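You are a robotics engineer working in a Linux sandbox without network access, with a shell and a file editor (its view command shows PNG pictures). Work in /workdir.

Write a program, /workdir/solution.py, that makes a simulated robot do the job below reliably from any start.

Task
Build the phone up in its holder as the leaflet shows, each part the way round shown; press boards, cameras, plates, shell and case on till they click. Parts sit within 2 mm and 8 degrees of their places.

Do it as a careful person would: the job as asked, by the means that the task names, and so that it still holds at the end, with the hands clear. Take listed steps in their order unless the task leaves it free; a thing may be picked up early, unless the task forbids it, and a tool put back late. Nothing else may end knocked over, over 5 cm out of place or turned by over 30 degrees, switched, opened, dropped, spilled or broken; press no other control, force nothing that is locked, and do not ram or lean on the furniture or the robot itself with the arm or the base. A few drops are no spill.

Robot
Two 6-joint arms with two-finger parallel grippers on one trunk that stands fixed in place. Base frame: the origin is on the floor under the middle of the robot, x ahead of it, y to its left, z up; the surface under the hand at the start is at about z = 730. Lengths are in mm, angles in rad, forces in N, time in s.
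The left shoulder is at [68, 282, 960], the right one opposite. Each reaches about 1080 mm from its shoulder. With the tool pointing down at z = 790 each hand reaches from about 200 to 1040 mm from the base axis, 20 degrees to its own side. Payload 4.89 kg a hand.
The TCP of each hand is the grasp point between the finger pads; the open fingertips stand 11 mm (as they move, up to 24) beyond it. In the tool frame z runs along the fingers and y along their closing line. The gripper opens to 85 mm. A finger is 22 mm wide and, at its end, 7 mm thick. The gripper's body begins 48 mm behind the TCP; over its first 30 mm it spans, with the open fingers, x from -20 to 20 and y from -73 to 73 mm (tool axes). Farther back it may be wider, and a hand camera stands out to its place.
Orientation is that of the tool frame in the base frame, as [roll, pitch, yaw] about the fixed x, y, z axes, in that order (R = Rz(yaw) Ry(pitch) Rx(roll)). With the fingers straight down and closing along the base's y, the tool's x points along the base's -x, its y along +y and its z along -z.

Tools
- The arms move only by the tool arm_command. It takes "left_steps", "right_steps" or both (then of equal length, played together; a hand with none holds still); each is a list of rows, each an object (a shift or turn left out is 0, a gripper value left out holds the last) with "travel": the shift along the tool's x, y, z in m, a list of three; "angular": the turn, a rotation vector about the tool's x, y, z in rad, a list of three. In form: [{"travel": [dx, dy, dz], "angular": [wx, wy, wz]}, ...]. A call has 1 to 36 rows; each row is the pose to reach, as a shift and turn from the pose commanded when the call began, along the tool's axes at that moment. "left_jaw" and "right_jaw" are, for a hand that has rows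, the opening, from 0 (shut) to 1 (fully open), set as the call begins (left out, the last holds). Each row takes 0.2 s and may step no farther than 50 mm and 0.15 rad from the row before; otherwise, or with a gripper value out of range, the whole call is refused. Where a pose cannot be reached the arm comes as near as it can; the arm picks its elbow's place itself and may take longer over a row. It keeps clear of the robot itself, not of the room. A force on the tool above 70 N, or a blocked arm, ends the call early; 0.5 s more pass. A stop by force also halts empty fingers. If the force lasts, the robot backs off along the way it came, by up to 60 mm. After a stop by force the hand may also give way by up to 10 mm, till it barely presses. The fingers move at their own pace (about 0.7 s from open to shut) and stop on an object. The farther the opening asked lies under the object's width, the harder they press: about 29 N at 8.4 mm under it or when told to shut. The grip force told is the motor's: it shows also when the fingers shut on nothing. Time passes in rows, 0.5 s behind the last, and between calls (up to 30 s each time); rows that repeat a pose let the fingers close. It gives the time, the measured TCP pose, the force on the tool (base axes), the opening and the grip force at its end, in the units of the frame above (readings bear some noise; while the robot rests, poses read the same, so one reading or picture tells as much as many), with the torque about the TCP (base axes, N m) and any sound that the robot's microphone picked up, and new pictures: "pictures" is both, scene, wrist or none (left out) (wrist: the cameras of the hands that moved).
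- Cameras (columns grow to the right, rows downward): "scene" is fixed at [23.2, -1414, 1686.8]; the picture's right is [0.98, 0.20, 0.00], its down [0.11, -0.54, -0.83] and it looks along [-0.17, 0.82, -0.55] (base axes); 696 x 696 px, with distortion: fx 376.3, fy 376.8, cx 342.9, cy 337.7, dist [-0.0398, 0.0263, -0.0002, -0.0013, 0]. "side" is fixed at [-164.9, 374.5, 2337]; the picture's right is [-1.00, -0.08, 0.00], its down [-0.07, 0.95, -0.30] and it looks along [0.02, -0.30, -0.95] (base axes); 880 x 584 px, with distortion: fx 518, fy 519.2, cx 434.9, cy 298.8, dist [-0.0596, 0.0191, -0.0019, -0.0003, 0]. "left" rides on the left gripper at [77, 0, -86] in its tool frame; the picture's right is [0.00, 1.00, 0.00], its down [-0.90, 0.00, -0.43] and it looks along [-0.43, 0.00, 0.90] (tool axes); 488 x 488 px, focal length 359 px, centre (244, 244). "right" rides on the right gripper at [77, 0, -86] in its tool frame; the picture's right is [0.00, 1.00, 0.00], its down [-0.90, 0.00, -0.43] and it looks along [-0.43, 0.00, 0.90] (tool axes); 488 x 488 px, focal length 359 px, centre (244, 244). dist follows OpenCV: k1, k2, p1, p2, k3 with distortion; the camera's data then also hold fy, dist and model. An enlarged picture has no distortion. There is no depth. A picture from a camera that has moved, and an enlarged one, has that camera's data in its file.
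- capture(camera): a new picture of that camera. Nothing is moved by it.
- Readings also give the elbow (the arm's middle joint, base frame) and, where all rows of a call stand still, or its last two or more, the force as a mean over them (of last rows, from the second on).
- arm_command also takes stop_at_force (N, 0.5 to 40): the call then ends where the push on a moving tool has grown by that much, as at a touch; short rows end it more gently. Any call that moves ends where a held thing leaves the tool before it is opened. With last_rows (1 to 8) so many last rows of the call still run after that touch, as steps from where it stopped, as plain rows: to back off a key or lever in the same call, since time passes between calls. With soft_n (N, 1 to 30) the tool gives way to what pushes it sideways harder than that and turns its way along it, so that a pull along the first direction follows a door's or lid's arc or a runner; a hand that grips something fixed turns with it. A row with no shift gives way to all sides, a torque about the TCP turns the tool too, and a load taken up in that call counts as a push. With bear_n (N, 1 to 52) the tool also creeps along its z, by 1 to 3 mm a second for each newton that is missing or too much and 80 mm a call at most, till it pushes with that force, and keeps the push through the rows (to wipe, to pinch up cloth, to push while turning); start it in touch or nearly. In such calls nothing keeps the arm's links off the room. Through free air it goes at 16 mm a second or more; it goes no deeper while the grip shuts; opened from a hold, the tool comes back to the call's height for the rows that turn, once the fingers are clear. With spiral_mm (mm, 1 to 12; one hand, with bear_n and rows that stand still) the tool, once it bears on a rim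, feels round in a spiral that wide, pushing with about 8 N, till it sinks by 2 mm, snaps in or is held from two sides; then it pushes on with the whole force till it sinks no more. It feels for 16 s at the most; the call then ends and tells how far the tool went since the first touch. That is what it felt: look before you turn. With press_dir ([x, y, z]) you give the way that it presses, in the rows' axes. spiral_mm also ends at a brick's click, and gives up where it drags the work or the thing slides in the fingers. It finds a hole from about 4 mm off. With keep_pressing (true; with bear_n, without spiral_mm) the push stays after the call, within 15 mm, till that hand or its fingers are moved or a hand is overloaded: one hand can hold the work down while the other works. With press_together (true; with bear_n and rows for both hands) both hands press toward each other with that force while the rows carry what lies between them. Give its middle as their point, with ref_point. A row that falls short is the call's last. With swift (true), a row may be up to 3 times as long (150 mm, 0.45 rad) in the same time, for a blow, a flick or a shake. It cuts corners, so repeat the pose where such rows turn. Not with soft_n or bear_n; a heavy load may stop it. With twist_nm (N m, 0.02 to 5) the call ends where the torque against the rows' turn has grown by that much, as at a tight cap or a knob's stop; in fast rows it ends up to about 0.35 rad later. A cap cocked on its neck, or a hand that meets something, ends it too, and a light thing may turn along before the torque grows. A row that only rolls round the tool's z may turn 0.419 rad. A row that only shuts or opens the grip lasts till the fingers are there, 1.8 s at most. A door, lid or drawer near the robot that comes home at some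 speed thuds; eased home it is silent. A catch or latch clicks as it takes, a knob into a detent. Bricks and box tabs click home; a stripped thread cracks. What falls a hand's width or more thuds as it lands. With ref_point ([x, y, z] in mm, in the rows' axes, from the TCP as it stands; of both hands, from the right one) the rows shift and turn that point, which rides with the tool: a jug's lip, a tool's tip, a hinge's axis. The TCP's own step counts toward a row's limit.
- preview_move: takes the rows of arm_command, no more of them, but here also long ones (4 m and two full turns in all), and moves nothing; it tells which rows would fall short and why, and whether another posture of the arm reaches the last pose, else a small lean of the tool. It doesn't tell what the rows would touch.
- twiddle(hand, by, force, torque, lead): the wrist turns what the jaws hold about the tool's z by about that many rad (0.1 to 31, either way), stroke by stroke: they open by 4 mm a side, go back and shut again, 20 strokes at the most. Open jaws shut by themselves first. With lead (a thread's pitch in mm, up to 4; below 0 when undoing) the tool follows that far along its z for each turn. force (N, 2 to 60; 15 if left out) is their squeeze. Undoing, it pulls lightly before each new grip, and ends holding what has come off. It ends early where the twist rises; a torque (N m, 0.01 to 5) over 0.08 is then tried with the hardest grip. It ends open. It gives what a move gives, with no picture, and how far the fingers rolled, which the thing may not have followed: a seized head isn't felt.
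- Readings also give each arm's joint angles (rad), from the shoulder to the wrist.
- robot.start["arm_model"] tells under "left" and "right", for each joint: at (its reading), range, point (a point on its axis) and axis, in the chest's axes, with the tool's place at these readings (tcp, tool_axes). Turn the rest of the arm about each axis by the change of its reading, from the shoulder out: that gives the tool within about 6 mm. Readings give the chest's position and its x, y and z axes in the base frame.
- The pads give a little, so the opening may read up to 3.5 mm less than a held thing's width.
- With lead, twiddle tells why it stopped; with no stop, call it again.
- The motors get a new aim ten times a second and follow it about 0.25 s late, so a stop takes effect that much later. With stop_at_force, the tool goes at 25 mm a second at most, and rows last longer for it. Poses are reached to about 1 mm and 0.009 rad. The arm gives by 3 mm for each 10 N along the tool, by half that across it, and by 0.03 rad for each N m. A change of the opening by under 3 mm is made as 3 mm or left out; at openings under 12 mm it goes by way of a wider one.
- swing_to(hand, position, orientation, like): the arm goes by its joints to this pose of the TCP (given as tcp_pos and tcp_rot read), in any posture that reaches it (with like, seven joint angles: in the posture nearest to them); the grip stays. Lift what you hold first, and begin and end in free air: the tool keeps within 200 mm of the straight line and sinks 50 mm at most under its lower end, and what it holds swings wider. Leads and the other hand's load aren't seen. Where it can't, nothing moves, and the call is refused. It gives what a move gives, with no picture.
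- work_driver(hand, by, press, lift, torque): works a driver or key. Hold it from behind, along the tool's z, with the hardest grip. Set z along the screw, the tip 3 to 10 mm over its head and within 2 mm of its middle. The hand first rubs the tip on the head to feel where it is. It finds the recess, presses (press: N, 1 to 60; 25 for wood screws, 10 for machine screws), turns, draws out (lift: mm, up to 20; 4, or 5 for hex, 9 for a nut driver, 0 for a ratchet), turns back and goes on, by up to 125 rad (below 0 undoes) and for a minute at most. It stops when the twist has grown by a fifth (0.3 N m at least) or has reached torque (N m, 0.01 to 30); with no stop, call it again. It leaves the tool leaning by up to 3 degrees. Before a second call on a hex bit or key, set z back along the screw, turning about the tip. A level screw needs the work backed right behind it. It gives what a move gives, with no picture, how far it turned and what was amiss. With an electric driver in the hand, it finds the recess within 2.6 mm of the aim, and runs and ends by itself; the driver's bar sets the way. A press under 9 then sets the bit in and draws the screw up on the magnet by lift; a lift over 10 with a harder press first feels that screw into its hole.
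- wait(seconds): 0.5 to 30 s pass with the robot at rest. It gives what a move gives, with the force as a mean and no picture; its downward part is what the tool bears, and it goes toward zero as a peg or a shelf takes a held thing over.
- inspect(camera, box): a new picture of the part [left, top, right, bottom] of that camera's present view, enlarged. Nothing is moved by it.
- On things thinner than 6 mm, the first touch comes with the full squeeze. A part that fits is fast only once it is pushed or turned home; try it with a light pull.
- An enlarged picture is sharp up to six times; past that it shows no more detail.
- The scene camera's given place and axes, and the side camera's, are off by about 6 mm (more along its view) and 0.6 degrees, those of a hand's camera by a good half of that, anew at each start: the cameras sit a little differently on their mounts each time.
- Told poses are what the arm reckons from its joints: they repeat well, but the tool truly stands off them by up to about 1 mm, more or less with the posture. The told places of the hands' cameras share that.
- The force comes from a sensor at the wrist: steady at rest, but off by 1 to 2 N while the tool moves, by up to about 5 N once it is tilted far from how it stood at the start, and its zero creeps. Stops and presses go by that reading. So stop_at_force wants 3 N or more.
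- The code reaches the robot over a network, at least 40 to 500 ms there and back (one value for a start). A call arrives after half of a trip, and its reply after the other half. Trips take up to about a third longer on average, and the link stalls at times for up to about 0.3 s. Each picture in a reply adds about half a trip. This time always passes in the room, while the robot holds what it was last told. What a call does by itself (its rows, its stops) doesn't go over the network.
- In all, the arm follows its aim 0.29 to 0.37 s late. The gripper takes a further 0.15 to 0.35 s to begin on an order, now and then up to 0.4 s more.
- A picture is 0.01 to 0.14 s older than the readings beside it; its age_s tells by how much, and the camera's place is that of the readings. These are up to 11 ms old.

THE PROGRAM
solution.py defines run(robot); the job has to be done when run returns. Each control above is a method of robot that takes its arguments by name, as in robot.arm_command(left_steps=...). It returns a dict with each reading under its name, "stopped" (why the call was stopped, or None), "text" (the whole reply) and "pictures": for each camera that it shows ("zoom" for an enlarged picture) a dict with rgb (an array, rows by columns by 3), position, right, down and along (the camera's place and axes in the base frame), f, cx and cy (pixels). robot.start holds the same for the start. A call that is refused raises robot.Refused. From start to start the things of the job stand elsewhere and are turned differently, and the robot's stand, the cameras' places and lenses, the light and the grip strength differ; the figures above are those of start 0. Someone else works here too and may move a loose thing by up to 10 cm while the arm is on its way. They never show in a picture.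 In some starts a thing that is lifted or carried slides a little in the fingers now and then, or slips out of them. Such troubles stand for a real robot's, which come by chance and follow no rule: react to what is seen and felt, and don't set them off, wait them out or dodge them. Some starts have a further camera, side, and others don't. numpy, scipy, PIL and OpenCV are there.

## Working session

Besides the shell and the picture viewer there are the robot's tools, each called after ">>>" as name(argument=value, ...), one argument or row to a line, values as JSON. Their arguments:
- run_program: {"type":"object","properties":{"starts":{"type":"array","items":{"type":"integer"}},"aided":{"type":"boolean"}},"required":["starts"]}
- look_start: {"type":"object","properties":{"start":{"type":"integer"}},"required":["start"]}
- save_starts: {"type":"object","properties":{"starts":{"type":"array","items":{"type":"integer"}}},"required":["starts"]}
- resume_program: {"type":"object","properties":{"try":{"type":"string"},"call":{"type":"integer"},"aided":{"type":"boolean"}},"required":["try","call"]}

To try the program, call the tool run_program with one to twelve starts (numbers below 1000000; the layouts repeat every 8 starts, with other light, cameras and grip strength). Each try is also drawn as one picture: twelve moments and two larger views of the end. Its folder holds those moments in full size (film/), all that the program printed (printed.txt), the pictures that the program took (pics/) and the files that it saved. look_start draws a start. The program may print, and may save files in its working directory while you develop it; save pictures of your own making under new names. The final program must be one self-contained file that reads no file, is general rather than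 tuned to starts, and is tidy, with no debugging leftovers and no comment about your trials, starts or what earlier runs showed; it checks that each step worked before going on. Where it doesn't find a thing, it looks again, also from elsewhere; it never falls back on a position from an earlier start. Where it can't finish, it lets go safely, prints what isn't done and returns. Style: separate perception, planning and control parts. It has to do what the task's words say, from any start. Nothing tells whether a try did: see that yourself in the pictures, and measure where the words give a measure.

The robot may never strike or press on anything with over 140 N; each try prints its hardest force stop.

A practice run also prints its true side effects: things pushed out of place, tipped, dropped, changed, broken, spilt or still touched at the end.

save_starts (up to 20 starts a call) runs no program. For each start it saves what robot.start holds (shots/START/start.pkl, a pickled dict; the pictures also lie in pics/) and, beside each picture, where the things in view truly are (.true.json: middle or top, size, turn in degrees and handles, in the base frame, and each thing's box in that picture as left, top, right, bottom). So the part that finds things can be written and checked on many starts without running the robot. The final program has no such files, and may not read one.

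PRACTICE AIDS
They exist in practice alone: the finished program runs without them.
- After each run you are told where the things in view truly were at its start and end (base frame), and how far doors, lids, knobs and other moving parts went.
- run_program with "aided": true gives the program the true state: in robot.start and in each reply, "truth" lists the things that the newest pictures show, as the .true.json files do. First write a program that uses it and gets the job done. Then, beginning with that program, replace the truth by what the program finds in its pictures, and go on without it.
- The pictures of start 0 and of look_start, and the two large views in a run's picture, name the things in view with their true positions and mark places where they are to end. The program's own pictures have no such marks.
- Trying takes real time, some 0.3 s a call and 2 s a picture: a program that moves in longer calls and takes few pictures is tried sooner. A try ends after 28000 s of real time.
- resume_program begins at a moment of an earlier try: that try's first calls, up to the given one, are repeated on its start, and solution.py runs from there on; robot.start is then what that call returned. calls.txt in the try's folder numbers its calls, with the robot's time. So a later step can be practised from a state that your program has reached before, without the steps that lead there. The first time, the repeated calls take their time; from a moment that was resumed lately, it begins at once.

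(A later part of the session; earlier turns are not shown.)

```bash
cd /workdir && cat dev/src/20_perception.py
```

```text
# ======================================================================================
# Perception
# ======================================================================================

def rounded_rectangle(sx, sy, radius):
    if radius <= 0:
        return np.array([[sx, sy], [-sx, sy], [-sx, -sy], [sx, -sy]]) / 2
    arcs = [np.array([a * (sx / 2 - radius), b * (sy / 2 - radius)])
            + radius * np.array([np.cos(t), np.sin(t)])
            for k, (a, b) in enumerate(((1, 1), (-1, 1), (-1, -1), (1, -1)))
            for t in (k + np.linspace(0, 1, 6)) * np.pi / 2]
    return np.array(arcs)


def prism_hull(p):
    rings = []
    for a in (0.0, np.pi / 4, np.pi / 2) if p.fillet else (0.0,):
        inset, rise = p.fillet * (1 - np.cos(a)), p.fillet * (1 - np.sin(a))
        ring = rounded_rectangle(p.sx - 2 * inset, p.sy - 2 * inset, max(p.corner, p.fillet) - inset) + (p.x, p.y)
        rings += [np.c_[ring, np.full(len(ring), z)] for z in (p.z0 + rise, p.z1 - rise)]
    return np.vstack(rings)


def prism_edges(p, spacing):
    """Points on a prism's edges: place, direction, both faces' normals, outward direction, radius."""
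    corner = max(p.corner - p.fillet, 0.0)
    hx, hy = p.sx / 2 - p.fillet - corner, p.sy / 2 - p.fillet - corner
    z0, z1 = p.z0 + p.fillet, p.z1 - p.fillet
    centre, rim, rows = np.array([p.x, p.y, 0.0]), [], []

    def spread(length, least):
        count = max(least, round(length / spacing))
        return (np.arange(count) + 0.5) / count

    for k in range(4):
        n = turn(EZ, k * np.pi / 2)[:3, 0]
        t = np.cross(EZ, n)
        depth, half = (hx, hy) if k % 2 == 0 else (hy, hx)
        pivot = centre + depth * n + half * t
        if half > 0.9:
            rim += [(centre + (depth + corner) * n + (2 * u - 1) * (half - 0.3) * t, n) for u in spread(2 * half, 2)]
        if corner > 0:
            for a in spread(corner * np.pi / 2, 1) * np.pi / 2:
                m = np.cos(a) * n + np.sin(a) * t
                rim.append((pivot + corner * m, m))
        elif z1 - z0 > 2.5:
            rows += [(pivot + (z0 + u * (z1 - z0)) * EZ, EZ, n, t, n + t) for u in spread(z1 - z0, 2)]
    for point, n in rim:
        t = np.cross(EZ, n)
        if p.z0 == p.z1:
            rows.append((point + p.z1 * EZ, t, EZ, -EZ, n))
        else:
            rows += [(point + z1 * EZ, t, EZ, n, n + EZ), (point + z0 * EZ, t, -EZ, n, n - EZ)]
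    return np.array(rows).reshape(-1, 5, 3)


class Shape:
    """A thing's looks: which edges and colours a camera sees of it."""

    def __init__(self, prisms):
        self.prisms = prisms
        frames = [np.eye(3) if p.face is None else p.face[:3, :3] for p in prisms]
        self.hulls = [prism_hull(p) @ R.T for p, R in zip(prisms, frames)]
        points = np.vstack(self.hulls)
        self.low, self.high = points.min(0), points.max(0)
        self.size, self.middle = self.high - self.low, (self.low + self.high) / 2
        self.radius = norm(self.size) / 2
        self.corners = box_corners(self.low, self.high)
        spacing = np.clip(self.radius / 14, 0.9, 2.5)
        found = [(k, prism_edges(p, spacing) @ frames[k].T) for k, p in enumerate(prisms) if p.traced]
        self.edges = np.concatenate([rows for _, rows in found])
        self.owner = np.concatenate([np.full(len(rows), k + 1) for k, rows in found])
        self.fillet = np.array([0.0] + [p.fillet for p in prisms])[self.owner]
        self.markings = [k + 1 for k, p in enumerate(prisms) if k and p.face is None]
        self.tints = tint(np.array([(0, 0, 0)] + [p.colour for p in prisms], np.float32))

    def paint(self, view, T):
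        """A label image of the thing in that view: each pixel's prism, counted from 1."""
        eye = apply(inv(T), view.eye)
        labels = np.zeros(view.rgb.shape[:2], np.uint8)
        order = [k for k, p in enumerate(self.prisms) if p.face is None]
        lit = [k for k, p in enumerate(self.prisms) if p.face is not None and (T @ p.face)[2, 2] > 0.7]
        if eye[2] < self.prisms[0].z1:
            order = [k for k in reversed(order) if self.prisms[k].z1 > self.prisms[k].z0] + lit
        else:
            order[1:1] = lit
        for k in order:
            hull = cv2.convexHull(np.round(view.project(apply(T, self.hulls[k])) * 16).astype(np.int32))
            cv2.fillConvexPoly(labels, hull, k + 1, shift=4)
        return labels

    def outline(self, view, T, labels=None):
        """The visible edge points and their outward directions (own frame), and their indices."""
        place, along, first, second, out = self.edges.transpose(1, 0, 2)
        sight = unit(place - apply(inv(T), view.eye))
        across = unit(np.cross(along, sight))
        across *= np.sign((across * out).sum(1))[:, None]
        points = place + self.fillet[:, None] * across
        keep = (((first * sight).sum(1) < 0) != ((second * sight).sum(1) < 0)) & (np.abs((along * sight).sum(1)) < 0.9)
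        labels = self.paint(view, T) if labels is None else labels
        pixels = view.project(apply(T, points))
        step = 2 * unit(view.project(apply(T, points + 0.1 * across)) - pixels)
        behind = pick_pixels(labels, pixels + step)
        keep &= pick_pixels(labels, pixels - step) == self.owner
        keep &= (behind != self.owner) & np.any(self.tints[behind] != self.tints[self.owner], axis=1)
        keep &= pick_pixels(view.clear, pixels) > 0
        keep &= (first[:, 2] > 0.5) | (apply(T, points)[:, 2] > view.rim)
        return points[keep], along[keep], np.flatnonzero(keep)


def pick_pixels(image, pixels):
    """The image's values at these pixels; 0 outside."""
    u, v = np.round(pixels).astype(int).T
    inside = (u >= 0) & (v >= 0) & (u < image.shape[1]) & (v < image.shape[0])
    return image[v * inside, u * inside] * inside


OPPONENT = np.array([[1, 1, 1], [4, -4, 0], [2.4, 2.4, -4.8]], np.float32)
DARK_FLOOR = 45
VIEW_SLACK = 0.3


def tint(rgb):
    """Colour as log brightness and two hues that hardly depend on the light."""
    channels = rgb @ OPPONENT.T
    total = channels[..., :1] + DARK_FLOOR
    return np.concatenate([np.log(total), channels[..., 1:] / total], -1)


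def told_pose(picture):
    u, _, v = np.linalg.svd(np.array([picture['right'], picture['down'], picture['along']], float).T)
    return pose(picture['position'], u @ v)


class View:
    """A hand camera's picture, with the camera's nominal pose and how it sits off that."""

    def __init__(self, picture, nominal, mount):
        self.rgb, self.nominal = np.asarray(picture['rgb']), nominal
        self.f = float(picture['f'])
        self.centre = np.array([picture['cx'], picture['cy']], float) - 0.5
        self.tint = tint(self.rgb.astype(np.float32))
        self.channels = self.rgb.astype(np.float32) @ OPPONENT.T
        self.clear = np.zeros(self.rgb.shape[:2], np.uint8)
        self.clear[4:-4, 4:-4] = 1
        self.rim = -np.inf      # under this height, walls hide a thing's sides
        self.fields = {}
        spots = np.mgrid[20:len(self.rgb) - 20:24, 20:len(self.rgb) - 20:24].reshape(2, -1).T
        self.grain = np.median(edge_profiles(self, spots, np.tile([1.0, 0.0], (len(spots), 1)), 2)[1])
        self.remount(mount)

    def remount(self, mount):
        self.pose = self.nominal @ mount
        self.eye, self.inverse = self.pose[:3, 3], inv(self.pose)

    def project(self, points):
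        q = apply(self.inverse, points)
        return q[..., :2] / np.maximum(q[..., 2:], 1.0) * self.f + self.centre

    def ray(self, pixel):
        return unit(self.pose[:3, :3] @ np.r_[(pixel - self.centre) / self.f, 1.0])

    def ground(self, pixel, z):
        ray = self.ray(np.asarray(pixel, float))
        return self.eye + ray * (z - self.eye[2]) / ray[2]

    def scale(self, point):
        """Pixels per mm at that point."""
        return self.f / max(apply(self.inverse, point)[2], 1.0)

    def hide(self, points):
        """Leaves out what lies behind the convex body with these corners."""
        cv2.fillConvexPoly(self.clear, cv2.convexHull(np.round(self.project(points)).astype(np.int32)), 0)

    def unhidden(self):
        twin = copy.copy(self)
        twin.clear = np.pad(np.ones_like(self.clear[4:-4, 4:-4]), 4)
        return twin

    def field(self, step):
        """Edge direction (as a doubled angle) and tint on a grid of that many pixels."""
        if step not in self.fields:
            smooth = cv2.GaussianBlur(self.tint, (0, 0), max(0.8, 0.4 * step))
            gx, gy = (cv2.Sobel(smooth, cv2.CV_32F, *d, scale=max(2, step) / 8) for d in ((1, 0), (0, 1)))
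            double = np.dstack([(gx * gx - gy * gy).sum(2), (2 * gx * gy).sum(2)])
            double /= (gx * gx + gy * gy).sum(2)[..., None] + 0.07 ** 2
            double = cv2.GaussianBlur(double, (0, 0), 0.5 * step)
            self.fields[step] = np.ascontiguousarray(np.dstack([double, smooth])[::step, ::step].transpose(2, 0, 1))
        return self.fields[step]


def tint_agreement(seen, expected):
    """1 where the tints (first axis) are alike, falling to 0."""
    gap = ((seen[0] - expected[0]) / 0.9) ** 2 + ((seen[1] - expected[1]) ** 2 + (seen[2] - expected[2]) ** 2) / 0.55 ** 2
    return np.exp(-gap)


def face_samples(shape, view, labels, count=48):
    """Pixels inside the thing's faces, with the tint to expect and a weight that favours small faces."""
    x, y, w, h = cv2.boundingRect(labels)
    patch = cv2.copyMakeBorder(labels[y:y + h, x:x + w], 1, 1, 1, 1, cv2.BORDER_CONSTANT) if w else labels[:1, :1] * 0
    square = np.ones((3, 3), np.uint8)
    v, u = np.nonzero((patch > 0) & (cv2.erode(patch, square) == cv2.dilate(patch, square)))
    pixels, tints = np.c_[u + x - 1, v + y - 1], shape.tints[patch[v, u]]
    visible = pick_pixels(view.clear, pixels) > 0
    pixels, tints = pixels[visible], tints[visible]
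    if len(pixels) < 4:
        return np.zeros((0, 2)), np.zeros((0, 3))
    _, group, sizes = np.unique(tints[:, 0], return_inverse=True, return_counts=True)
    order = np.argsort(group, kind='stable')
    weight = np.cumsum(sizes[group[order]] ** -0.5)
    chosen = order[np.searchsorted(weight, (np.arange(count) + 0.5) / count * weight[-1])]
    return pixels[chosen], tints[chosen]


def match_map(shape, view, T, reach, step):
    """How well the thing, posed so, matches the picture at each shift of up to reach grid steps."""
    labels = shape.paint(view, T)
    points, along, _ = shape.outline(view, T, labels)
    inner, tints = face_samples(shape, view, labels)
    if len(points) < 8 or not len(inner):
        return np.zeros((2 * reach + 1,) * 2)
    few = slice(None, None, len(points) // 90 + 1)
    pixels = view.project(apply(T, points[few]))
    tx, ty = unit(view.project(apply(T, points[few] + 0.1 * along[few])) - pixels).T
    key = (step, reach)
    if key not in view.fields:
        padded = np.pad(view.field(step), ((0, 0), (reach, reach + 1), (reach, reach + 1)))
        view.fields[key] = np.lib.stride_tricks.sliding_window_view(padded, (2 * reach + 1,) * 2, axis=(1, 2))
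    windows = view.fields[key]
    u, v = np.round(pixels / step).astype(int).T
    edges = np.tensordot(np.array([ty * ty - tx * tx, -2 * tx * ty], np.float32), windows[:2, v, u], 2) / len(u)
    u, v = np.round(inner / step).astype(int).T
    return edges + tint_agreement(windows[2:, v, u], tints.T[..., None, None]).mean(0)


def best_shift(shape, view, T, reach_mm, cell_mm):
    """The best match near T: its score and the pixel where the thing's middle then lies."""
    middle = apply(T, shape.middle)
    scale = view.scale(middle)
    step = max(1, round(cell_mm * scale))
    reach = int(np.ceil(reach_mm * scale / step))
    scores = match_map(shape, view, T, reach, step)
    v, u = np.unravel_index(scores.argmax(), scores.shape)
    return scores[v, u], view.project(middle) + (np.array([u, v]) - reach) * step


def edge_profiles(view, pixels, normals, reach):
    """Edge strength across each model edge, at steps of half a pixel."""
    offsets = np.arange(-reach - 3, reach + 3.01, 0.5)
    along = np.c_[normals[:, 1], -normals[:, 0]]
    profile = 0
    for side in (-2.0, -0.7, 0.7, 2.0):
        at = ((pixels + side * along)[:, None] + offsets[:, None] * normals[:, None]).astype(np.float32)
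        profile = profile + cv2.remap(view.channels, at[..., 0], at[..., 1], cv2.INTER_LINEAR,
                                      borderMode=cv2.BORDER_REPLICATE) / 4
    slope = norm(2 * gaussian_filter1d(profile, 2.0, axis=1, order=1) * (1, 0.7, 0.7), axis=2)
    slope /= profile[..., 0].mean(1, keepdims=True) + DARK_FLOOR
    return offsets[5:-5], slope[:, 5:-5]


def trace(shape, view, T, reach):
    """Matches the model's edge points to the picture's edges within reach pixels.

    Gives the points (own frame), the pixels found, the edges' normals and a weight from 0 to 1.
    """
    points, along, _ = shape.outline(view, T)
    if not len(points):
        return points, np.zeros((0, 2)), np.zeros((0, 2)), np.zeros(0)
    pixels = view.project(apply(T, points))
    tangent = unit(view.project(apply(T, points + 0.1 * along)) - pixels)
    normals = np.c_[-tangent[:, 1], tangent[:, 0]]
    offsets, slope = edge_profiles(view, pixels, normals, np.ceil(reach))
    left, mid, right = slope[:, :-2], slope[:, 1:-1], slope[:, 2:]
    strength = mid ** 3 / (mid ** 3 + (0.012 + 2.5 * view.grain) ** 3) * ((mid >= left) & (mid > right))
    best = (strength * mid ** 0.4 * np.exp(-(offsets[1:-1] / reach) ** 2)).argmax(1)
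    at = np.arange(len(best)), best
    bend = np.minimum(left[at] - 2 * mid[at] + right[at], -1e-9)
    offset = offsets[1:-1][best] + np.clip(0.25 * (left[at] - right[at]) / bend, -0.5, 0.5)
    return points, pixels + offset[:, None] * normals, normals, strength[at]


class Sighting(namedtuple('Sighting', 'pose edges markings colour')):
    """A fitted pose, and how far the pictures bear out all its edges, those on its top, and its colours."""

    def score(self):
        return self.edges + 0.5 * self.colour

    def merit(self):
        """The score for choosing between lies: a bare side matches more easily than the marked top."""
        return self.colour * (self.edges + np.clip(1.5 * self.markings - 0.3, 0.04, 0.6) * (tilt(self.pose) < rad(50)))


def refine(shape, views, T, reaches=(8, 5, 3, 2), prior=None):
    """Moves T till the model's edges lie on the pictures' edges.

    Each view may be off by a little, as the arm's readings are. The prior is a pose and a
    6 x 6 weight matrix for deviations from it, in the thing's frame.
    """
    count = len(views)
    slack = np.zeros((count, 3))
    for reach in reaches:
        traced = [trace(shape, view, shift(*d) @ T, reach) for view, d in zip(views, slack)]
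        for _ in range(3):
            H = np.diag([0.5] * 3 + [0.5 * shape.radius ** 2] * 3 + [VIEW_SLACK ** -2] * 3 * count)
            g = np.r_[np.zeros(6), -slack.ravel() / VIEW_SLACK ** 2]
            for k, (view, (points, found, normals, weight)) in enumerate(zip(views, traced)):
                own = shift(*slack[k]) @ T
                q = apply(view.inverse @ own, points)
                miss = ((found - view.project(apply(own, points))) * normals).sum(1)
                pull = np.c_[normals, -(normals * q[:, :2]).sum(1) / q[:, 2]] * view.f / q[:, 2:] @ view.inverse[:3, :3]
                J = np.zeros((len(points), len(g)))
                J[:, :3], J[:, 6 + 3 * k:9 + 3 * k] = pull @ T[:3, :3], pull * (count > 1)
                J[:, 3:6] = np.cross(points, J[:, :3])
                w = 0.3 * weight / (1 + (miss / (0.35 * reach)) ** 2)
                H, g = H + (J.T * w) @ J, g + J.T @ (w * miss)
            if prior is not None:
                H[:6, :6] += prior[1]
                g[:6] += prior[1] @ untwist(inv(T) @ prior[0])
            step = np.linalg.solve(H, g)
            T, slack = T @ twist(step), slack + step[6:].reshape(-1, 3)
    return Sighting(T, *support(shape, views, [shift(*d) @ T for d in slack]))


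def support(shape, views, poses):
    """From 0 to 1: the share of all edges and of the markings' edges that show, and how alike the colours are."""
    edges, marked, tints, kinds = [], [], [], []
    for view, T in zip(views, poses):
        labels = shape.paint(view, T)
        points, found, _, weight = trace(shape, view, T, 2)
        edges.append(weight * np.exp(-(norm(found - view.project(apply(T, points)), axis=1) / 1.5) ** 2))
        marked.append(np.isin(shape.owner[shape.outline(view, T, labels)[2]], shape.markings))
        pixels, expected = face_samples(shape, view, labels, 120)
        u, v = pixels.astype(int).T
        tints.append(tint_agreement(view.tint[v, u].T, expected.T))
        kinds.append(expected[:, 0])
    edges, marked, tints, kinds = (np.concatenate(values) for values in (edges, marked, tints, kinds))
    colour = np.prod([tints[kinds == kind].mean() ** (kinds == kind).mean() for kind in np.unique(kinds)]) if len(kinds) else 0.0
    return edges.sum() / max(len(edges), 12), edges[marked].sum() / max(marked.sum(), 12), colour


def meeting_point(views, pixels):
    """The point nearest to the rays through these pixels, and by how much they miss it."""
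    across = [np.eye(3) - np.outer(r, r) for r in (v.ray(p) for v, p in zip(views, pixels))]
    point = np.linalg.solve(sum(across), sum(A @ v.eye for A, v in zip(across, views)))
    return point, max(norm(A @ (point - v.eye)) for A, v in zip(across, views))


def centred(shape, T, point):
    """T shifted so that the thing's middle lies at that point."""
    return placed(T, point - T[:3, :3] @ shape.middle)


def best_matches(shape, view, guesses, reach_mm, cell_mm):
    """Each guess shifted across the view to where it matches best: scores and poses, the best first."""
    matches = []
    for T in guesses:
        score, pixel = best_shift(shape, view, T, reach_mm, cell_mm)
        distance = norm(apply(T, shape.middle) - view.eye)
        matches.append((score, centred(shape, T, view.eye + distance * view.ray(pixel))))
    return sorted(matches, key=lambda match: -match[0])


def leanings(shape, T, turns, tilts):
    """T turned about the vertical and leant to eight sides, about the thing's middle."""
    leans = [np.eye(4)] + [turn((np.cos(a), np.sin(a), 0), t) for t in tilts for a in np.arange(8) * np.pi / 4]
    middle = apply(T, shape.middle)
    return [centred(shape, turn(EZ, heading_of(T) + a) @ lean @ turn(EZ, -heading_of(T)) @ T, middle)
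            for a in turns for lean in leans]


def heading_of(T):
    """The heading of the first of the thing's axes that lies about level."""
    k = 0 if abs(T[2, 0]) < 0.8 else 1
    return np.arctan2(T[1, k], T[0, k])


def stereo_fit(shape, views, guesses, reach_mm=9, keep=5):
    """The pose that fits two or more close views best, starting from these guesses."""
    cell = np.clip(shape.radius / 35, 0.35, 1.0)
    matches = []
    for T in guesses:
        scores, pixels = zip(*(best_shift(shape, view, T, reach_mm, cell) for view in views))
        point, miss = meeting_point(views, pixels)
        matches.append((np.mean(scores) - 0.1 * max(miss - cell, 0), centred(shape, T, point)))
    matches.sort(key=lambda match: -match[0])
    return max((refine(shape, views, T, (10, 7, 5, 3, 2)) for _, T in matches[:keep]), key=Sighting.score)


SHAPES = {name: Shape(prisms) for name, prisms in LOOKS.items()}


def calibrate(views, chassis):
    """How the camera sits on its mount, and the chassis's pose, from views of the empty chassis."""
    shape, fits = SHAPES['chassis'], []
    middle = apply(chassis, shape.middle)
    for view in views:
        guesses = [shift(*(deeper * unit(middle - view.eye))) @ chassis for deeper in range(-24, 25, 4)]
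        fits.append(refine(shape, [view], best_matches(shape, view, guesses, 14, 0.6)[0][1], (4, 3, 2)))
    mount = np.zeros(6)
    for _ in range(2):
        traced = [trace(shape, view, fit.pose, 2) for view, fit in zip(views, fits)]

        def misses(x):
            rows = [mount_weight * x[:6], [300 * x[9], 300 * x[10]]]
            for k, (view, (points, found, normals, weight)) in enumerate(zip(views, traced)):
                wobble = x[12 + 6 * k:18 + 6 * k]
                view.remount(twist(x[:6]) @ twist(wobble))
                miss = ((view.project(apply(chassis @ twist(x[6:12]), points)) - found) * normals).sum(1)
                rows += [miss * weight, wobble_weight * wobble]
            return np.concatenate(rows)

        mount_weight, wobble_weight = np.array([0.15, 0.15, 0.05, 80, 80, 80]), np.repeat([3, 1200], 3)
        size = np.tile(np.repeat([1, 0.01], 3), 2 + len(views))
        x = least_squares(misses, np.r_[mount, np.zeros(6 + 6 * len(views))], x_scale=size, loss='soft_l1').x
        misses(x)
        mount, chassis = x[:6], levelled(chassis @ twist(x[6:12]))
        fits = [refine(shape, [view], chassis, (3, 2)) for view in views]
    quality = min(fit.edges for fit in fits)
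    for view in views:
        view.remount(twist(mount))
    return twist(mount), chassis, quality
```

```bash
cd /workdir && cat dev/hooks.py dev/build.py dev/show.py dev/stress.py dev/sum.sh dev/log.sh; ls dev; python3 dev/show.py 500 3 031_46:191,200,205,215,223
```

```text
# ---------------- dev hooks ----------------
import os, pickle, base64, time, traceback, builtins
np.set_printoptions(precision=2, suppress=True, linewidth=170)
STATE = None
SKIP = ()
class Spy:
    def __init__(s, robot, n=0): s._r, s.n, s.start, s.Refused, s.truth, s.log = robot, n, robot.start, robot.Refused, {}, []
    def __getattr__(s, k):
        f = getattr(s._r, k)
        def g(**a):
            r = s.last = f(**a); s.n += 1
            for t in r.get('truth') or []: s.truth[t['name']] = t
            for l in r.get('text', '').splitlines():
                if l.startswith('heard') or (k == 'arm_command' and 'short' in l): print('  #%d' % s.n, l[:170])
            if r.get('stopped') and 'changed by as much' not in r['stopped']: print('  #%d' % s.n, r['stopped'][:170])
            return r
        return g
SPY = None; WORKERS = None; REC = []
def rel(T, part):
    b = WORKERS[part.side].bench; x = untwist(inv(b.chassis) @ T); return '%s %s' % (x[:3].round(1), np.degrees(x[3:]).round(1))
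def off(A, B):
    x = untwist(inv(A) @ B); return '%s %s' % (x[:3], np.degrees(x[3:]).round(1))
def wrap(owner, name, after):
    f = owner[name] if isinstance(owner, dict) else getattr(owner, name)
    def g(*a, **k):
        r = f(*a, **k); after(r, *a, **k); return r
    owner.__setitem__(name, g) if isinstance(owner, dict) else setattr(owner, name, g)
def _look(v, arm, *a): v.call = SPY.n; LOOKED[SPY.n] = (v.pose, arm.tcp)
LOOKED = {}
wrap(Arm, 'look', _look)
def rec(kind, part, views, T, r, tool=None):
    REC.append(dict(kind=kind, part=part.name, calls=[v.call for v in views], poses=[v.pose for v in views], clear=[np.packbits(v.clear) for v in views] if any(v.clear[8:-8,8:-8].min()==0 for v in views) else None, T=T, out=r.pose, tool=tool, score=(r.edges, r.colour), chassis=WORKERS[part.side].bench.chassis))
def _m(r, part, views, T, *_):
    rec('measure', part, views, T, r); b = WORKERS[part.side].bench
    print(' #%d measure %.2f/%.2f/%.2f' % (SPY.n, *r[1:]), 'seat ' + off(b.seat(part), best_way_round(part, r.pose, b.chassis)) if norm(r.pose[:2, 3] - b.seat(part)[:2, 3]) < 15 else rel(r.pose, part))
wrap(globals(), 'measure', _m)
def _f(kind):
    def g(r, part, view, T, tool): rec(kind, part, [view], T, r, tool); print(' #%d %s %.2f/%.2f' % (SPY.n, kind, r.edges, r.colour), off(T, r.pose), 'open %.1f' % WORKERS[part.side].arm.opening)
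    return g
wrap(globals(), 'follow', _f('follow')); wrap(globals(), 'as_gripped', lambda r, *a: _f('gripped')(r[0], *a))
def _h(r, imp, view, T, tool):
    part = next(p for p in PARTS if SHAPES[p.name].prisms is imp.prisms); rec('in_hand', part, [view], T, r, tool)
    print(' #%d in_hand %.2f' % (SPY.n, r.edges), '' if r.pose is T else 'SLID %s %.1f' % (tool[:3, :3].T @ (apply(r.pose, imp.middle) - apply(T, imp.middle)), np.degrees(angle_between(T, r.pose))), 'open %.1f' % WORKERS[part.side].arm.opening)
wrap(globals(), 'in_hand', _h)
def _ip(r, part, views, T): rec('in_place', part, views, T, r); print(' #%d in_place %.2f/%.2f/%.2f' % (SPY.n, *r[1:]), off(T, r.pose))
wrap(globals(), 'in_place', _ip)
def _p(p, b, part, T, *_):
    if p is None: return print(' no plan')
    g = p.grasp; e = lambda M: '%.0f/%.0f' % (np.degrees(attitude(M)[2]), np.degrees(np.arccos(min(1, -M[2, 2]))) * np.sign(M[2, 0] + 1e-6))
    print(' plan %.1f w %.1f bite %.1f slack %.1f at %s pick %s -> %s %s' % (p.cost, g.width, g.bite, g.slack, g.tips[:3, 3].round(1), e(T @ g.tips), (inv(b.chassis) @ p.goal)[:3, 3].round(), e(p.goal @ g.tips)))
wrap(Bench, 'plan', _p)
def _b(r, w): print('bearings', w.arm.side, w.bench.chassis[:3, 3], 'stretch', w.arm.stretch, 'tray', off(w.bench.chassis, w.bench.tray))
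wrap(Worker, 'get_bearings', _b)
def _s(r, w):
    miss = [p.name for p in w.parts if p not in w.fitted and p not in w.bench.loose]
    if miss: print(' #%d survey misses' % SPY.n, miss)
wrap(Worker, 'survey', _s)
def state():
    return dict(n=SPY.n, fitted=[p.name for p in WORKERS['left'].fitted], **{k: dict(camera=w.arm.camera, mount=w.arm.mount, stretch=w.arm.stretch, aim=w.arm.aim, chassis=w.bench.chassis, tray=w.bench.tray, loose={p.name: T for p, T in w.bench.loose.items()}) for k, w in WORKERS.items() if w.bench})
STATES = {}
def _ti(s, *a):
    Exception.__init__(s, *a)
    for w in (WORKERS or {}).values():
        if w.bench and norm(w.arm.aim[:3, 3] - w.home[:3, 3]) > 1: print('  #%d T: tcp-aim' % SPY.n, w.arm.tcp[:3, 3] - w.arm.aim[:3, 3], 'F', w.arm.force, 'open', w.arm.opening, (w.arm.stopped or '')[:60])
Trouble.__init__ = _ti
_fit = Worker.fit
def fit(w, part):
    STATES[SPY.n] = state(); print('== %s (call %d, cpu %.0f)' % (part.name, SPY.n, time.process_time()))
    if part.name in SKIP: return w.fitted.append(part)
    return _fit(w, part)
Worker.fit = fit
_assemble = assemble
def assemble(workers, fitted):
    global WORKERS
    WORKERS = workers
    if STATE:
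        PN = {p.name: p for p in PARTS}; fitted += [PN[n] for n in STATE['fitted']]
        for k, w in workers.items():
            d = STATE[k]; w.arm.camera, w.arm.mount, w.arm.stretch, w.arm.aim = d['camera'], d['mount'], d['stretch'], d['aim']
            w.bench = Bench(k, d['chassis'], fitted, w.arm.reachable); w.bench.tray = d['tray']; w.bench.loose = {PN[n]: T for n, T in d['loose'].items()}
    return (globals().get('experiment') or _assemble)(workers, fitted)
_run = run
def run(robot):
    global SPY
    SPY = Spy(robot, STATE['n'] if STATE else 0)
    if STATE:
        SPY.start = dict(SPY.wait(seconds=0.5)); SPY.start['pictures'] = {k: SPY.capture(camera=k)['pictures'][k] for k in ('left', 'right')}
    try: _run(SPY)
    except Exception: print(traceback.format_exc()[-900:])
    finally:
        if WORKERS and all(w.bench for w in WORKERS.values()): STATES[SPY.n] = state()
        pickle.dump(dict(rec=REC, states=STATES, looked=LOOKED), open('dev.pkl', 'wb')); print('end call', SPY.n, 'cpu %.0f' % time.process_time()); print('.' * 1500 if os.environ.get('X') else ' ' * 2600 + '.')
"""build.py [hooks.py] [x.py ...] [@run:call]"""
import sys,glob,os,pickle,base64
d=os.path.dirname(os.path.abspath(__file__))
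src=''.join(open(f).read() for f in sorted(glob.glob(d+'/src/[0-9]*.py')))
src=src.rstrip('\n')+'\n'
for f in sys.argv[1:]:
    if f.startswith('@'):
        r,c=f[1:].split(':'); st=pickle.load(open(f'{d}/../runs/{r}/dev.pkl','rb'))['states'][int(c)]
        src+='\nSTATE = pickle.loads(base64.b64decode(%r))\n'%base64.b64encode(pickle.dumps(st))
    elif '=' in f: src+='\n'+f+'\n'
    else: src+='\n\n'+open(os.path.join(d,f)).read()
open(d+'/../solution.py','w').write(src)
"""show.py size cols run:call,call ...: overlays of the records at these calls"""
from lib import *
ims=[]
for a in sys.argv[3:]:
    r,want=a.split(':'); r=r.replace('_','_start'); want=[int(c) for c in want.split(',')]; done=set()
    for e in recs(r)[::-1][::-1]:
        if e['calls'][-1] in want and (e['calls'][-1],e['kind']) not in done:
            done.add((e['calls'][-1],e['kind']))
            for k,c in enumerate(e['calls']):
                ims.append(label(overlay(rview(r,e,k),[(SHAPES[e['part']],e['out'])]),'%s %d %s'%(r[9:],c,e['kind'])))
sheet(ims,int(sys.argv[2]),'a',int(sys.argv[1]))
import random
FLIP, DROP, ONLY = (), 0.0, None
RND = None
def rnd():
    global RND
    RND = RND or random.Random(int(SPY.start['left_tcp_pos'][0] * 10) + globals().get('SEED', 0)); return RND
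def flip(w, part):
    b = w.bench; w.survey()
    for _ in range(4):
        T = w.locate(part); O = b.obstacles(part)
        plan = plan_handling(part, T, b.clearings(part, [turn(a, s * (np.pi - TIPPING)) for a in (EX, EY) for s in (1, -1)]), O, 6, b.reachable)
        done = plan is not None
        plan = plan or plan_handling(part, T, b.clearings(part, [np.eye(4)]), O, 6, b.reachable)
        _p(plan, b, part, T)
        if plan is None: return
        try:
            held = w.pick(part, T, plan.grasp); w.arm.go(shift(z=6) @ w.arm.aim, step=2, rest=0); w.set_down(part, held, plan.grasp.width, plan.goal)
            b.loose[part] = placed(b.chassis, np.r_[plan.goal[:2, 3], b.height(MAT)]) if done else plan.goal
        except Trouble as t: print('flip:', t); done = False
        w.let_go(plan.grasp.width)
        if done: return print('-- flipped')
_fit2 = Worker.fit
COUNT = {}
def fit2(w, part):
    global PART
    PART = None
    try:
        if part.name in FLIP: print('== flip', part.name); flip(w, part)
        PART = part; _fit2(w, part)
    except Trouble as t:
        print('GAVE UP', t); w.fitted.append(part); w.bench.loose.pop(part, None); w.withdraw()
Worker.fit = fit2
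PART = None
_play = Arm.play
def play(arm, poses, jaw=None, **o):
    if PART and len(arm.load) and len(poses) > 9 and not o and not COUNT.get(PART) and (ONLY is None or PART.name in ONLY) and norm(poses[-1][:2, 3] - arm.aim[:2, 3]) > 30 and rnd().random() < DROP:
        COUNT[PART] = 1; k = rnd().randint(1, len(poses) - 5); width = arm.opening
        if _play(arm, poses[:k]):
            _play(arm, poses[k:k + 3], width + 6); _play(arm, [arm.aim] * 3, width - 6); arm.stopped = 'injected drop'
            print('  DROP at', apply(inv(WORKERS[arm.side].bench.chassis) @ arm.tcp, arm.load.mean(0)).round())
        return False
    return _play(arm, poses, jaw, **o)
Arm.play = play
#!/bin/bash
# sum.sh run : one line per start
for d in /workdir/runs/$1_start*; do echo -n "${d##*_start}: "; awk '/^== /{printf "|%s ",substr($2,1,4)} /^ plan/{printf "p"} /no plan/{printf "N"} /SLID/{printf "S"} /  DROP/{printf "D"} / nudge/{printf "n"} /left the tool/&&/^  #/&&!/T: tcp/{printf "L"} /^Trying/{printf "!"} /  touch /{if($2>2.2||$2<-0.6)printf "(%.1f)",$2} /  press /{if($4>0)printf "*"; else printf "."} /pushed/{printf ">%.0f",$2} /GAVE UP/{printf " GAVEUP "} /Trouble:|Error|Not done/{printf "\n   %s",$0} /^end call/{printf " [%s,%s]",$3,$5}' $d/printed.txt; echo; done
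#!/bin/bash
# log.sh run from-part lines
awk -v p="$2" '$0 ~ "^== "p {on=1} on' /workdir/runs/$1/printed.txt | grep -v '^\.\.\.' | head -${3:-30} | cut -c1-150 | sed 's/  */ /g'
b0.py
b1.py
b2.py
ba.pkl
base.py
build.py
cal.pkl
e1.py
e2.py
e3.py
e4.py
fits.pkl
hooks.py
lay.py
lib.py
log.sh
mont.py
pics.py
pm.py
show.py
src
src_023
src_028
stress.py
sub.py
sum.sh
t_cal.py
t_dims.py
t_fit.py
t_hand.py
t_ik.py
t_meas.py
t_mot.py
t_mot2.py
t_mot3.py
t_plan.py
t_prof.py
t_search.py
t_surv.py
t_tmp.py
t_tray.py
t_v.py
tab.py
vis.py
x1.py
x10.py
x2.py
x3.py
x4.py
x5.py
x6.py
x7.py
x8.py
x9.py
```

View /workdir/pics/a.png

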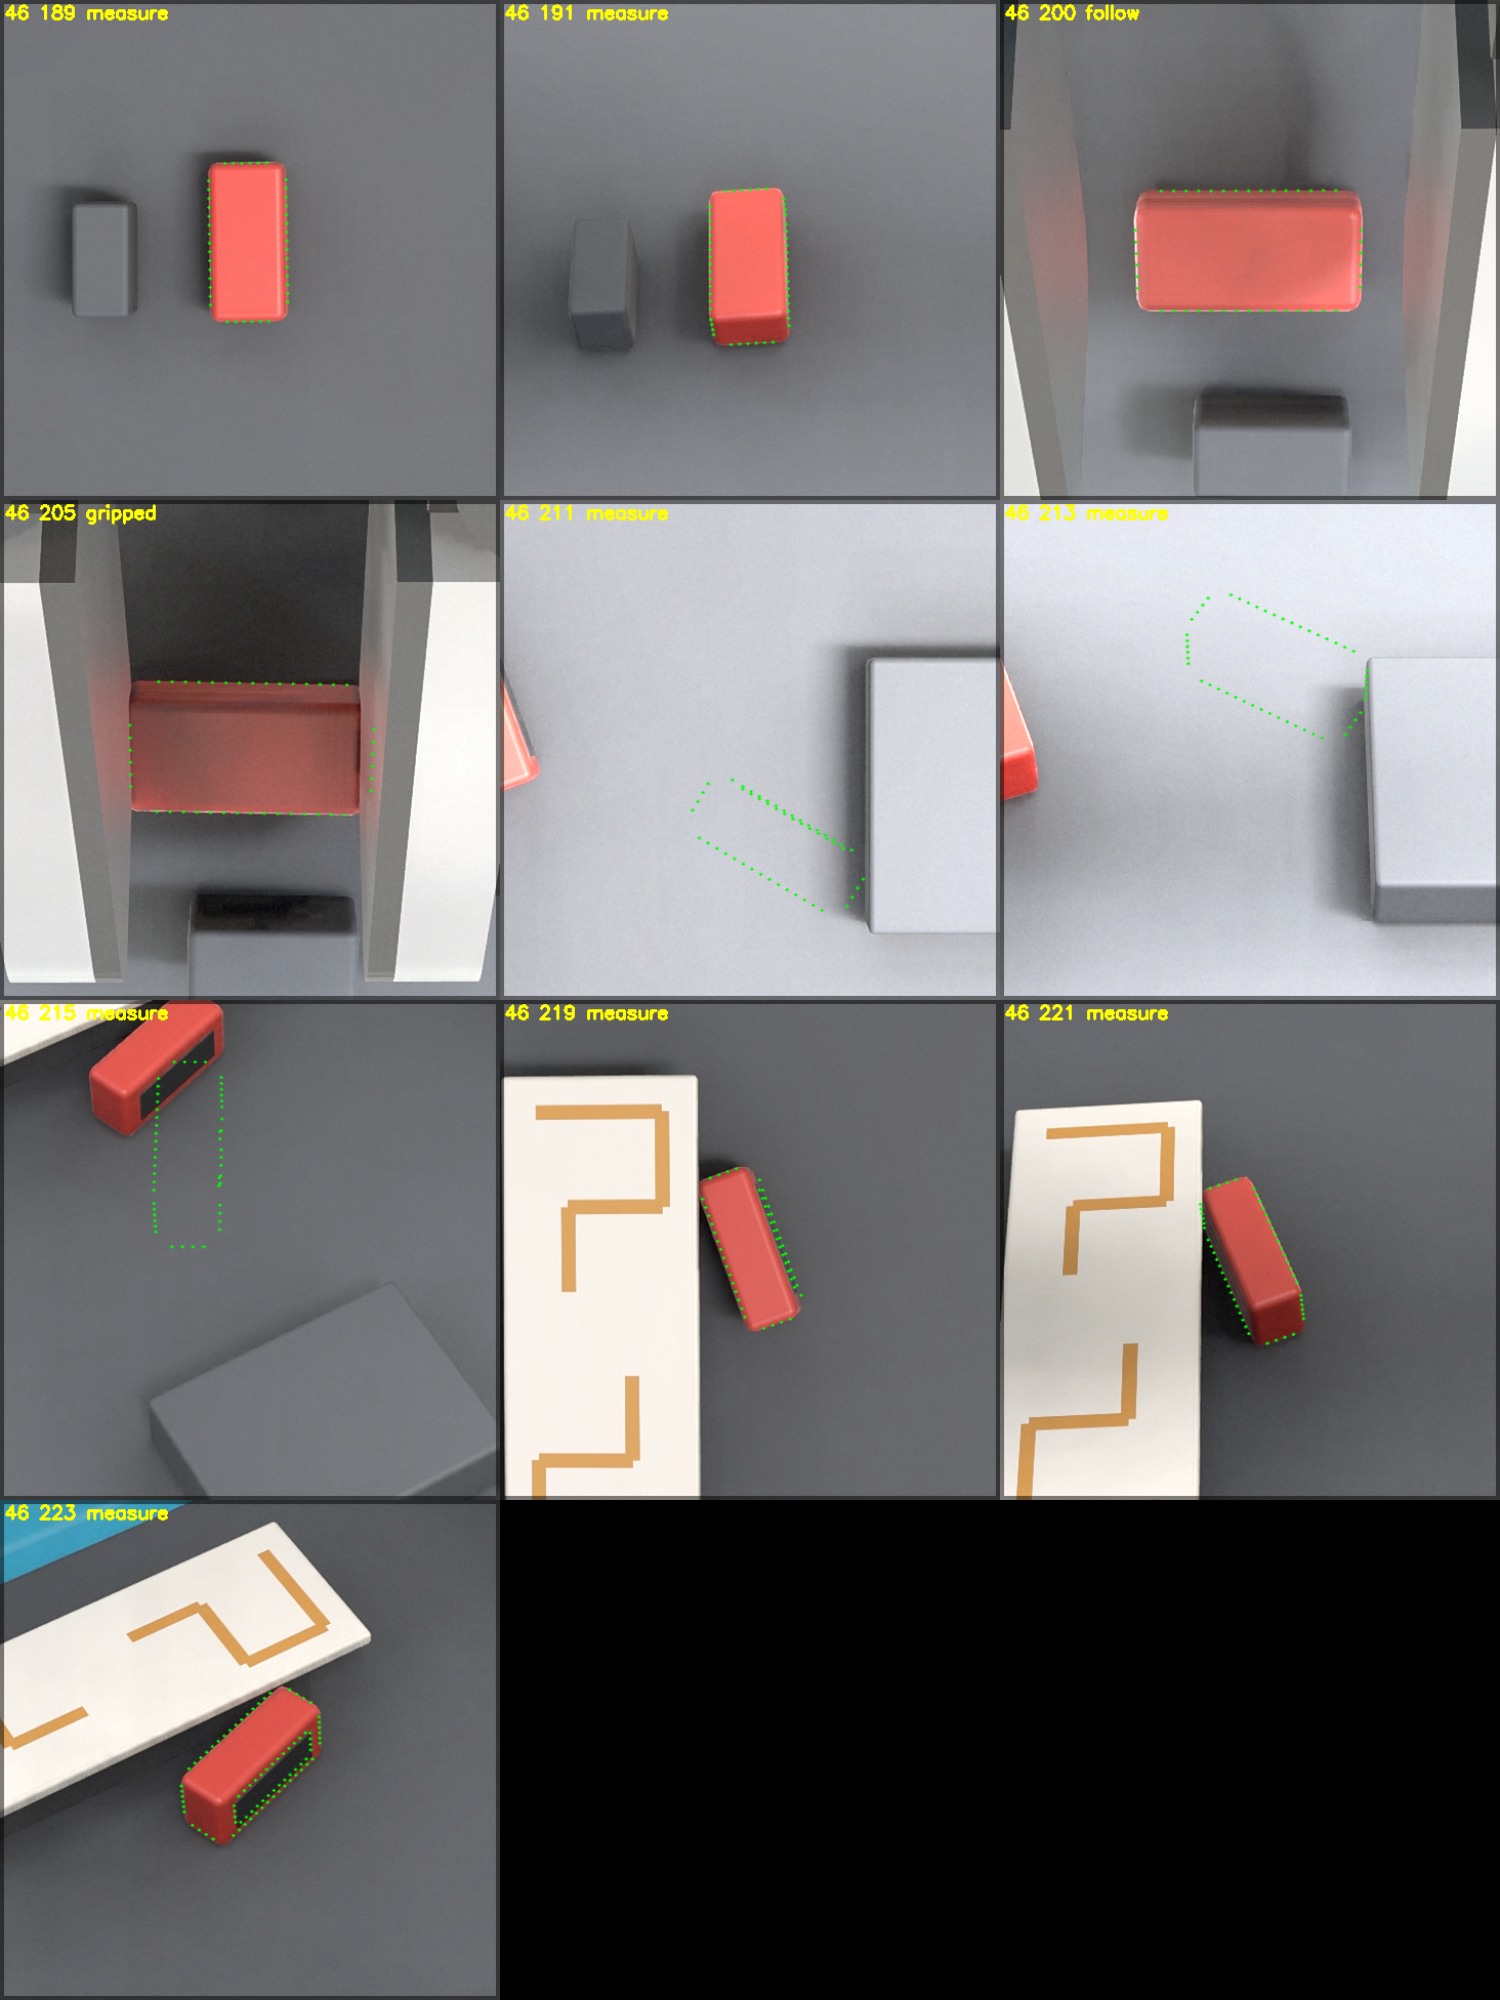

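```bash
cd /workdir && cat dev/lib.py dev/t_plan.py dev/lay.py dev/x10.py dev/sub.py; nproc
```

```text
import glob, os, pickle, time, sys
_d=os.path.dirname(os.path.abspath(__file__))
for _f in sorted(glob.glob(_d+'/src/[0-9]*.py')): exec(compile(open(_f).read(),_f,'exec'))
np.set_printoptions(precision=2,suppress=True,linewidth=170)
def ld(s,n,m=np.eye(4),run='005'):
    pic=pickle.load(open(f'{_d}/../runs/{run}_start{s}/{n}.pkl','rb'))['pic']; return View(pic,told_pose(pic),m)
def overlay(view,items,gain=True,rot=True):
    a=view.rgb.astype(float)
    if gain: a=np.clip(a/np.percentile(a,99.7),0,1)**0.75*255
    a=np.ascontiguousarray(a.astype(np.uint8)); a[view.clear==0]//=2
    for sh,T in items:
        for p in view.project(apply(T,sh.outline(view,T)[0])): cv2.circle(a,tuple(np.round(p*16).astype(int)),14,(0,255,0),-1,cv2.LINE_AA,4)
    return a[::-1,::-1].copy() if rot else a
def sheet(ims,cols,out,size=None):
    if size: ims=[cv2.resize(i,(size,size),interpolation=cv2.INTER_AREA) for i in ims]
    ims=ims+[ims[0]*0]*(-len(ims)%cols)
    cv2.imwrite(f'{_d}/../pics/{out}.png',np.vstack([np.hstack(ims[i:i+cols]) for i in range(0,len(ims),cols)])[...,::-1])
TN={'battery':'lithium battery','SIM carrier':'sim carrier'}
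RIGHT=('battery','SIM carrier','rear shell','bumper case')
NAMES=[n for n in LOOKS if 'chassis' not in n and 'tray' not in n]
PN={p.name:p for p in PARTS}
def tviews(s,n,cal,ks=(0,1,2)): return [ld(s,TN.get(n,n).replace(' ','_')+str(k),cal[s,'r' if n in RIGHT else 'l'][0]) for k in ks]
def truth(s,n): return pickle.load(open(f'{_d}/../runs/005_start{s}/truth.pkl','rb'))[TN.get(n,n)]
import json
from PIL import Image
def rundir(r): return f'{_d}/../runs/{r}'
def recs(r): return pickle.load(open(rundir(r)+'/dev.pkl','rb'))['rec']
def rview(r,e,k=0):
    f=picfile(r,e['calls'][k])
    j=json.load(open(f[:-4]+'.json')); j['rgb']=np.array(Image.open(f).convert('RGB')); v=View(j,e['poses'][k],np.eye(4))
    if e['clear']: v.clear=np.unpackbits(e['clear'][k])[:v.clear.size].reshape(v.clear.shape)
    return v
def label(im,t):
    im=np.ascontiguousarray(im); cv2.putText(im,t,(4,18),0,.6,(255,255,0),2); return im
def picfile(r,n):
    calls=[int(l.split()[0]) for l in open(rundir(r)+'/calls.txt') if 'inspect' in l or 'capture' in l]
    files=sorted((f for f in glob.glob(rundir(r)+'/pics/*.png') if not os.path.basename(f).startswith('000')),key=lambda f:int(os.path.basename(f).split('_')[0]))
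    return files[calls.index(n)-(len(calls)-len(files))]
def rectify(v,F,a,b,s=20,grid=1):
    """the plane z=0 of frame F, x range a (to the right), y range b (upwards)"""
    X,Y=np.meshgrid(np.arange(a[0],a[1],1/s),np.arange(b[1],b[0],-1/s)); px=v.project(apply(F,np.dstack([X,Y,0*X]))).astype(np.float32)
    im=cv2.remap(v.rgb,px[...,0],px[...,1],cv2.INTER_CUBIC).astype(float); im=np.ascontiguousarray((np.clip(im/np.percentile(im,99.5),0,1)**.7*255).astype(np.uint8))
    for x in range(int(np.ceil(a[0])),int(a[1]),grid):
        u=int((x-a[0])*s); cv2.line(im,(u,0),(u,14 if x%5==0 else 6),(255,0,0),1)
        if x%5==0: cv2.putText(im,str(x),(u-8,28),0,.45,(255,0,0),1)
    for y in range(int(np.ceil(b[0])),int(b[1]),grid):
        u=int((b[1]-y)*s); cv2.line(im,(0,u),(14 if y%5==0 else 6,u),(255,0,0),1)
        if y%5==0: cv2.putText(im,str(y),(16,u+4),0,.45,(255,0,0),1)
    return im
from lib import *
cal=pickle.load(open('cal.pkl','rb')); fits=pickle.load(open('fits.pkl','rb'))
def desc(b,part,T,p):
    if p is None: return 'NONE'
    g=p.grasp; tool=inv(b.chassis)@T@g.tips; gt=inv(b.chassis)@p.goal
    drop=release_height(p.goal@g.tips,g.width,b.obstacles(part))[0]
    e=lambda M: 'yaw %4.0f lean %2.0f'%(np.degrees(np.arctan2(-M[0,1],M[1,1])),np.degrees(np.arccos(min(1,-M[2,2]))))
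    return 'cost %4.1f w %4.1f slack %.1f at %s pick %s -> %s %s %s drop %.1f'%(p.cost,g.width,g.slack,g.tips[:3,3].round(1),e(tool),gt[:3,3].round(),up_axis(gt).astype(int),e(gt@g.tips),drop)
if __name__=='__main__':
  seen=set()
  for s in range(8,16):
    fitted=[]; B={}
    for side in('left','right'):
        b=B[side]=Bench(side,cal[s,side[0]][1],fitted,lambda T:True); b.tray=b.chassis@shift(-47.5,197.5 if side=='left' else -197.5,TRAY)
        b.loose={p:b.rested(p,fits[s,p.name]) for p in PARTS if p.side==side}
    for part in PARTS:
        b=B[part.side]
        if len(sys.argv)<2 or sys.argv[1] in part.name:
          for k in range(5):
            T=best_way_round(part,b.loose[part],b.chassis); t0=time.time(); p=b.plan(part,T); dt=time.time()-t0
            key=(part.name,round(p.cost) if p else -1,k)
            if key not in seen or k or p is None or np.any(p.goal!=b.delivery(part)): print(s%8,part.name[:9].ljust(9),'t%3.0f'%np.degrees(tilt(T)),desc(b,part,T,p),'%.1fs'%dt)
            seen.add(key)
            if p is None or np.all(p.goal==b.delivery(part)): break
            b.loose[part]=p.goal
        del b.loose[part]; fitted.append(part)
def lay(w, part, goal=None, yaw=0):
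    b = w.bench; w.survey(); T = w.locate(part)
    if goal is None:
        O = b.obstacles(part); S = part_solids(part)
        goal = next(G for m in (16, 13, 10) for x in range(100, -101, -10) for y in range(-50, 51, 5) for G in [b.tray @ shift(x, y) @ turn(EZ, rad(yaw))] if headroom(grown(G @ S, m, 0), O)[0] < 0.1)
    plan = plan_handling(part, T, [(goal, 0)], b.obstacles(part), 6, b.reachable)
    _p(plan, b, part, T)
    held = w.pick(part, T, plan.grasp); w.arm.go(shift(z=6) @ w.arm.aim, step=2, rest=0)
    w.set_down(part, held, plan.grasp.width, goal); w.let_go(plan.grasp.width); b.loose[part] = goal
    return goal
TN = {'battery': 'lithium battery', 'SIM carrier': 'sim carrier'}
def tz(part):
    t = SPY.truth.get(TN.get(part.name, part.name)) or {}
    for k in ('middle', 'centre', 'center', 'position', 'top'):
        if k in t: return t[k][2]
    return float('nan')
def trial(w, part, T, axis, pitch, preload, under):
    arm, b, shape = w.arm, w.bench, SHAPES[part.name]
    body = part_solids(part)[0]; half = np.diag(body)[:3]; width = 2 * half[axis]
    T = T @ shift(z=2 * half[2]) @ turn(EX, np.pi)
    closing = np.eye(3)[axis]
    R = min((pose(rotation=np.c_[np.cross(EZ, s * closing), s * closing, -EZ]) for s in (1, -1)), key=lambda R: posture_cost(T @ R))
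    p = rad(pitch)
    tips = R @ turn(EY, p) @ shift(np.sign(p) * 11)
    tool = T @ tips @ inv(arm.tips(width))
    w.travel(shift(z=9) @ tool, width + 4); arm.trim()
    arm.go(shift(z=2.4) @ tool, step=2.2, rest=0); arm.feel(shift(z=-3) @ tool)
    touch = arm.tcp[2, 3] - tool[2, 3]; t0 = arm.aim
    if preload: arm.go(shift(z=-preload / ARM_STIFFNESS) @ t0, step=3)
    arm.set_jaw(width - under); o1 = arm.opening - width; g1 = SPY.last.get(arm.side + '_gripper_force')
    arm.go(t0, step=3, rest=2); o2 = arm.opening - width
    arm.go(shift(z=6) @ t0, step=2, rest=0); arm.go(shift(z=30) @ t0, shift(30, 30, 30) @ t0, shift(z=30) @ t0, shift(z=6) @ t0, step=15); o3 = arm.opening - width; g3 = SPY.last.get(arm.side + '_gripper_force')
    arm.look(apply(T, shape.middle), shape.radius + 9); dz = tz(part) - 731
    print('R %s ax%d p%d pre%d un%.1f | G %.0f %.0f open %.1f %.1f %.1f dz %.0f ok %d #%d' % (part.name[:4], axis, pitch, preload, under, g1, g3, o1, o2, o3, dz, dz > 3, SPY.n))
    if dz > 3: arm.go(shift(z=0.8) @ t0, step=2, rest=1)
    w.let_go(width)
def series(w, part, options):
    for o in options:
        try:
            T = w.locate(part)
            if tilt(T) < rad(175) or T[2, 3] > w.bench.height(-17.5): print('series ends', T[2, 3] - w.bench.height(0)); return
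            trial(w, part, T, *o)
        except Trouble as t: print(t); w.let_go(40)
def experiment(workers, fitted):
    PN = {p.name: p for p in PARTS}; w = workers['left']; w.get_bearings()
    part = PN[WHICH[int(SPY.start['left_tcp_pos'][0] > 537.3 and SPY.start['left_tcp_pos'][0] < 537.5)]]
    flip(w, part)
    opts = [(1, p, pre, u) for p in (20,) for pre in (0, 8, 15) for u in (0.4, 0.7, 1.0, 1.3, 6)] + [(a, p, 8, u) for a, p in ((1, 7), (1, 40), (0, 20)) for u in (0.7, 1.0, 1.3, 6)]
    rnd().shuffle(opts)
    series(w, part, opts)
    w.park()
WHICH = ('antenna plate', 'board shield')
def sub(f,a,b):
    f='/workdir/dev/src/'+f if not f.endswith('hooks.py') else '/workdir/dev/hooks.py'
    s=open(f).read(); assert s.count(a)==1,(f,s.count(a),a); open(f,'w').write(s.replace(a,b))
def cut(f,a,b,new):
    f='/workdir/dev/src/'+f
    s=open(f).read(); i=s.index(a); j=s.index(b,i) if b else len(s); open(f,'w').write(s[:i]+new+s[j:])
M,P,F,PL,C,J='10_models.py','20_perception.py','25_finding.py','30_planning.py','40_control.py','50_job.py'
2
```

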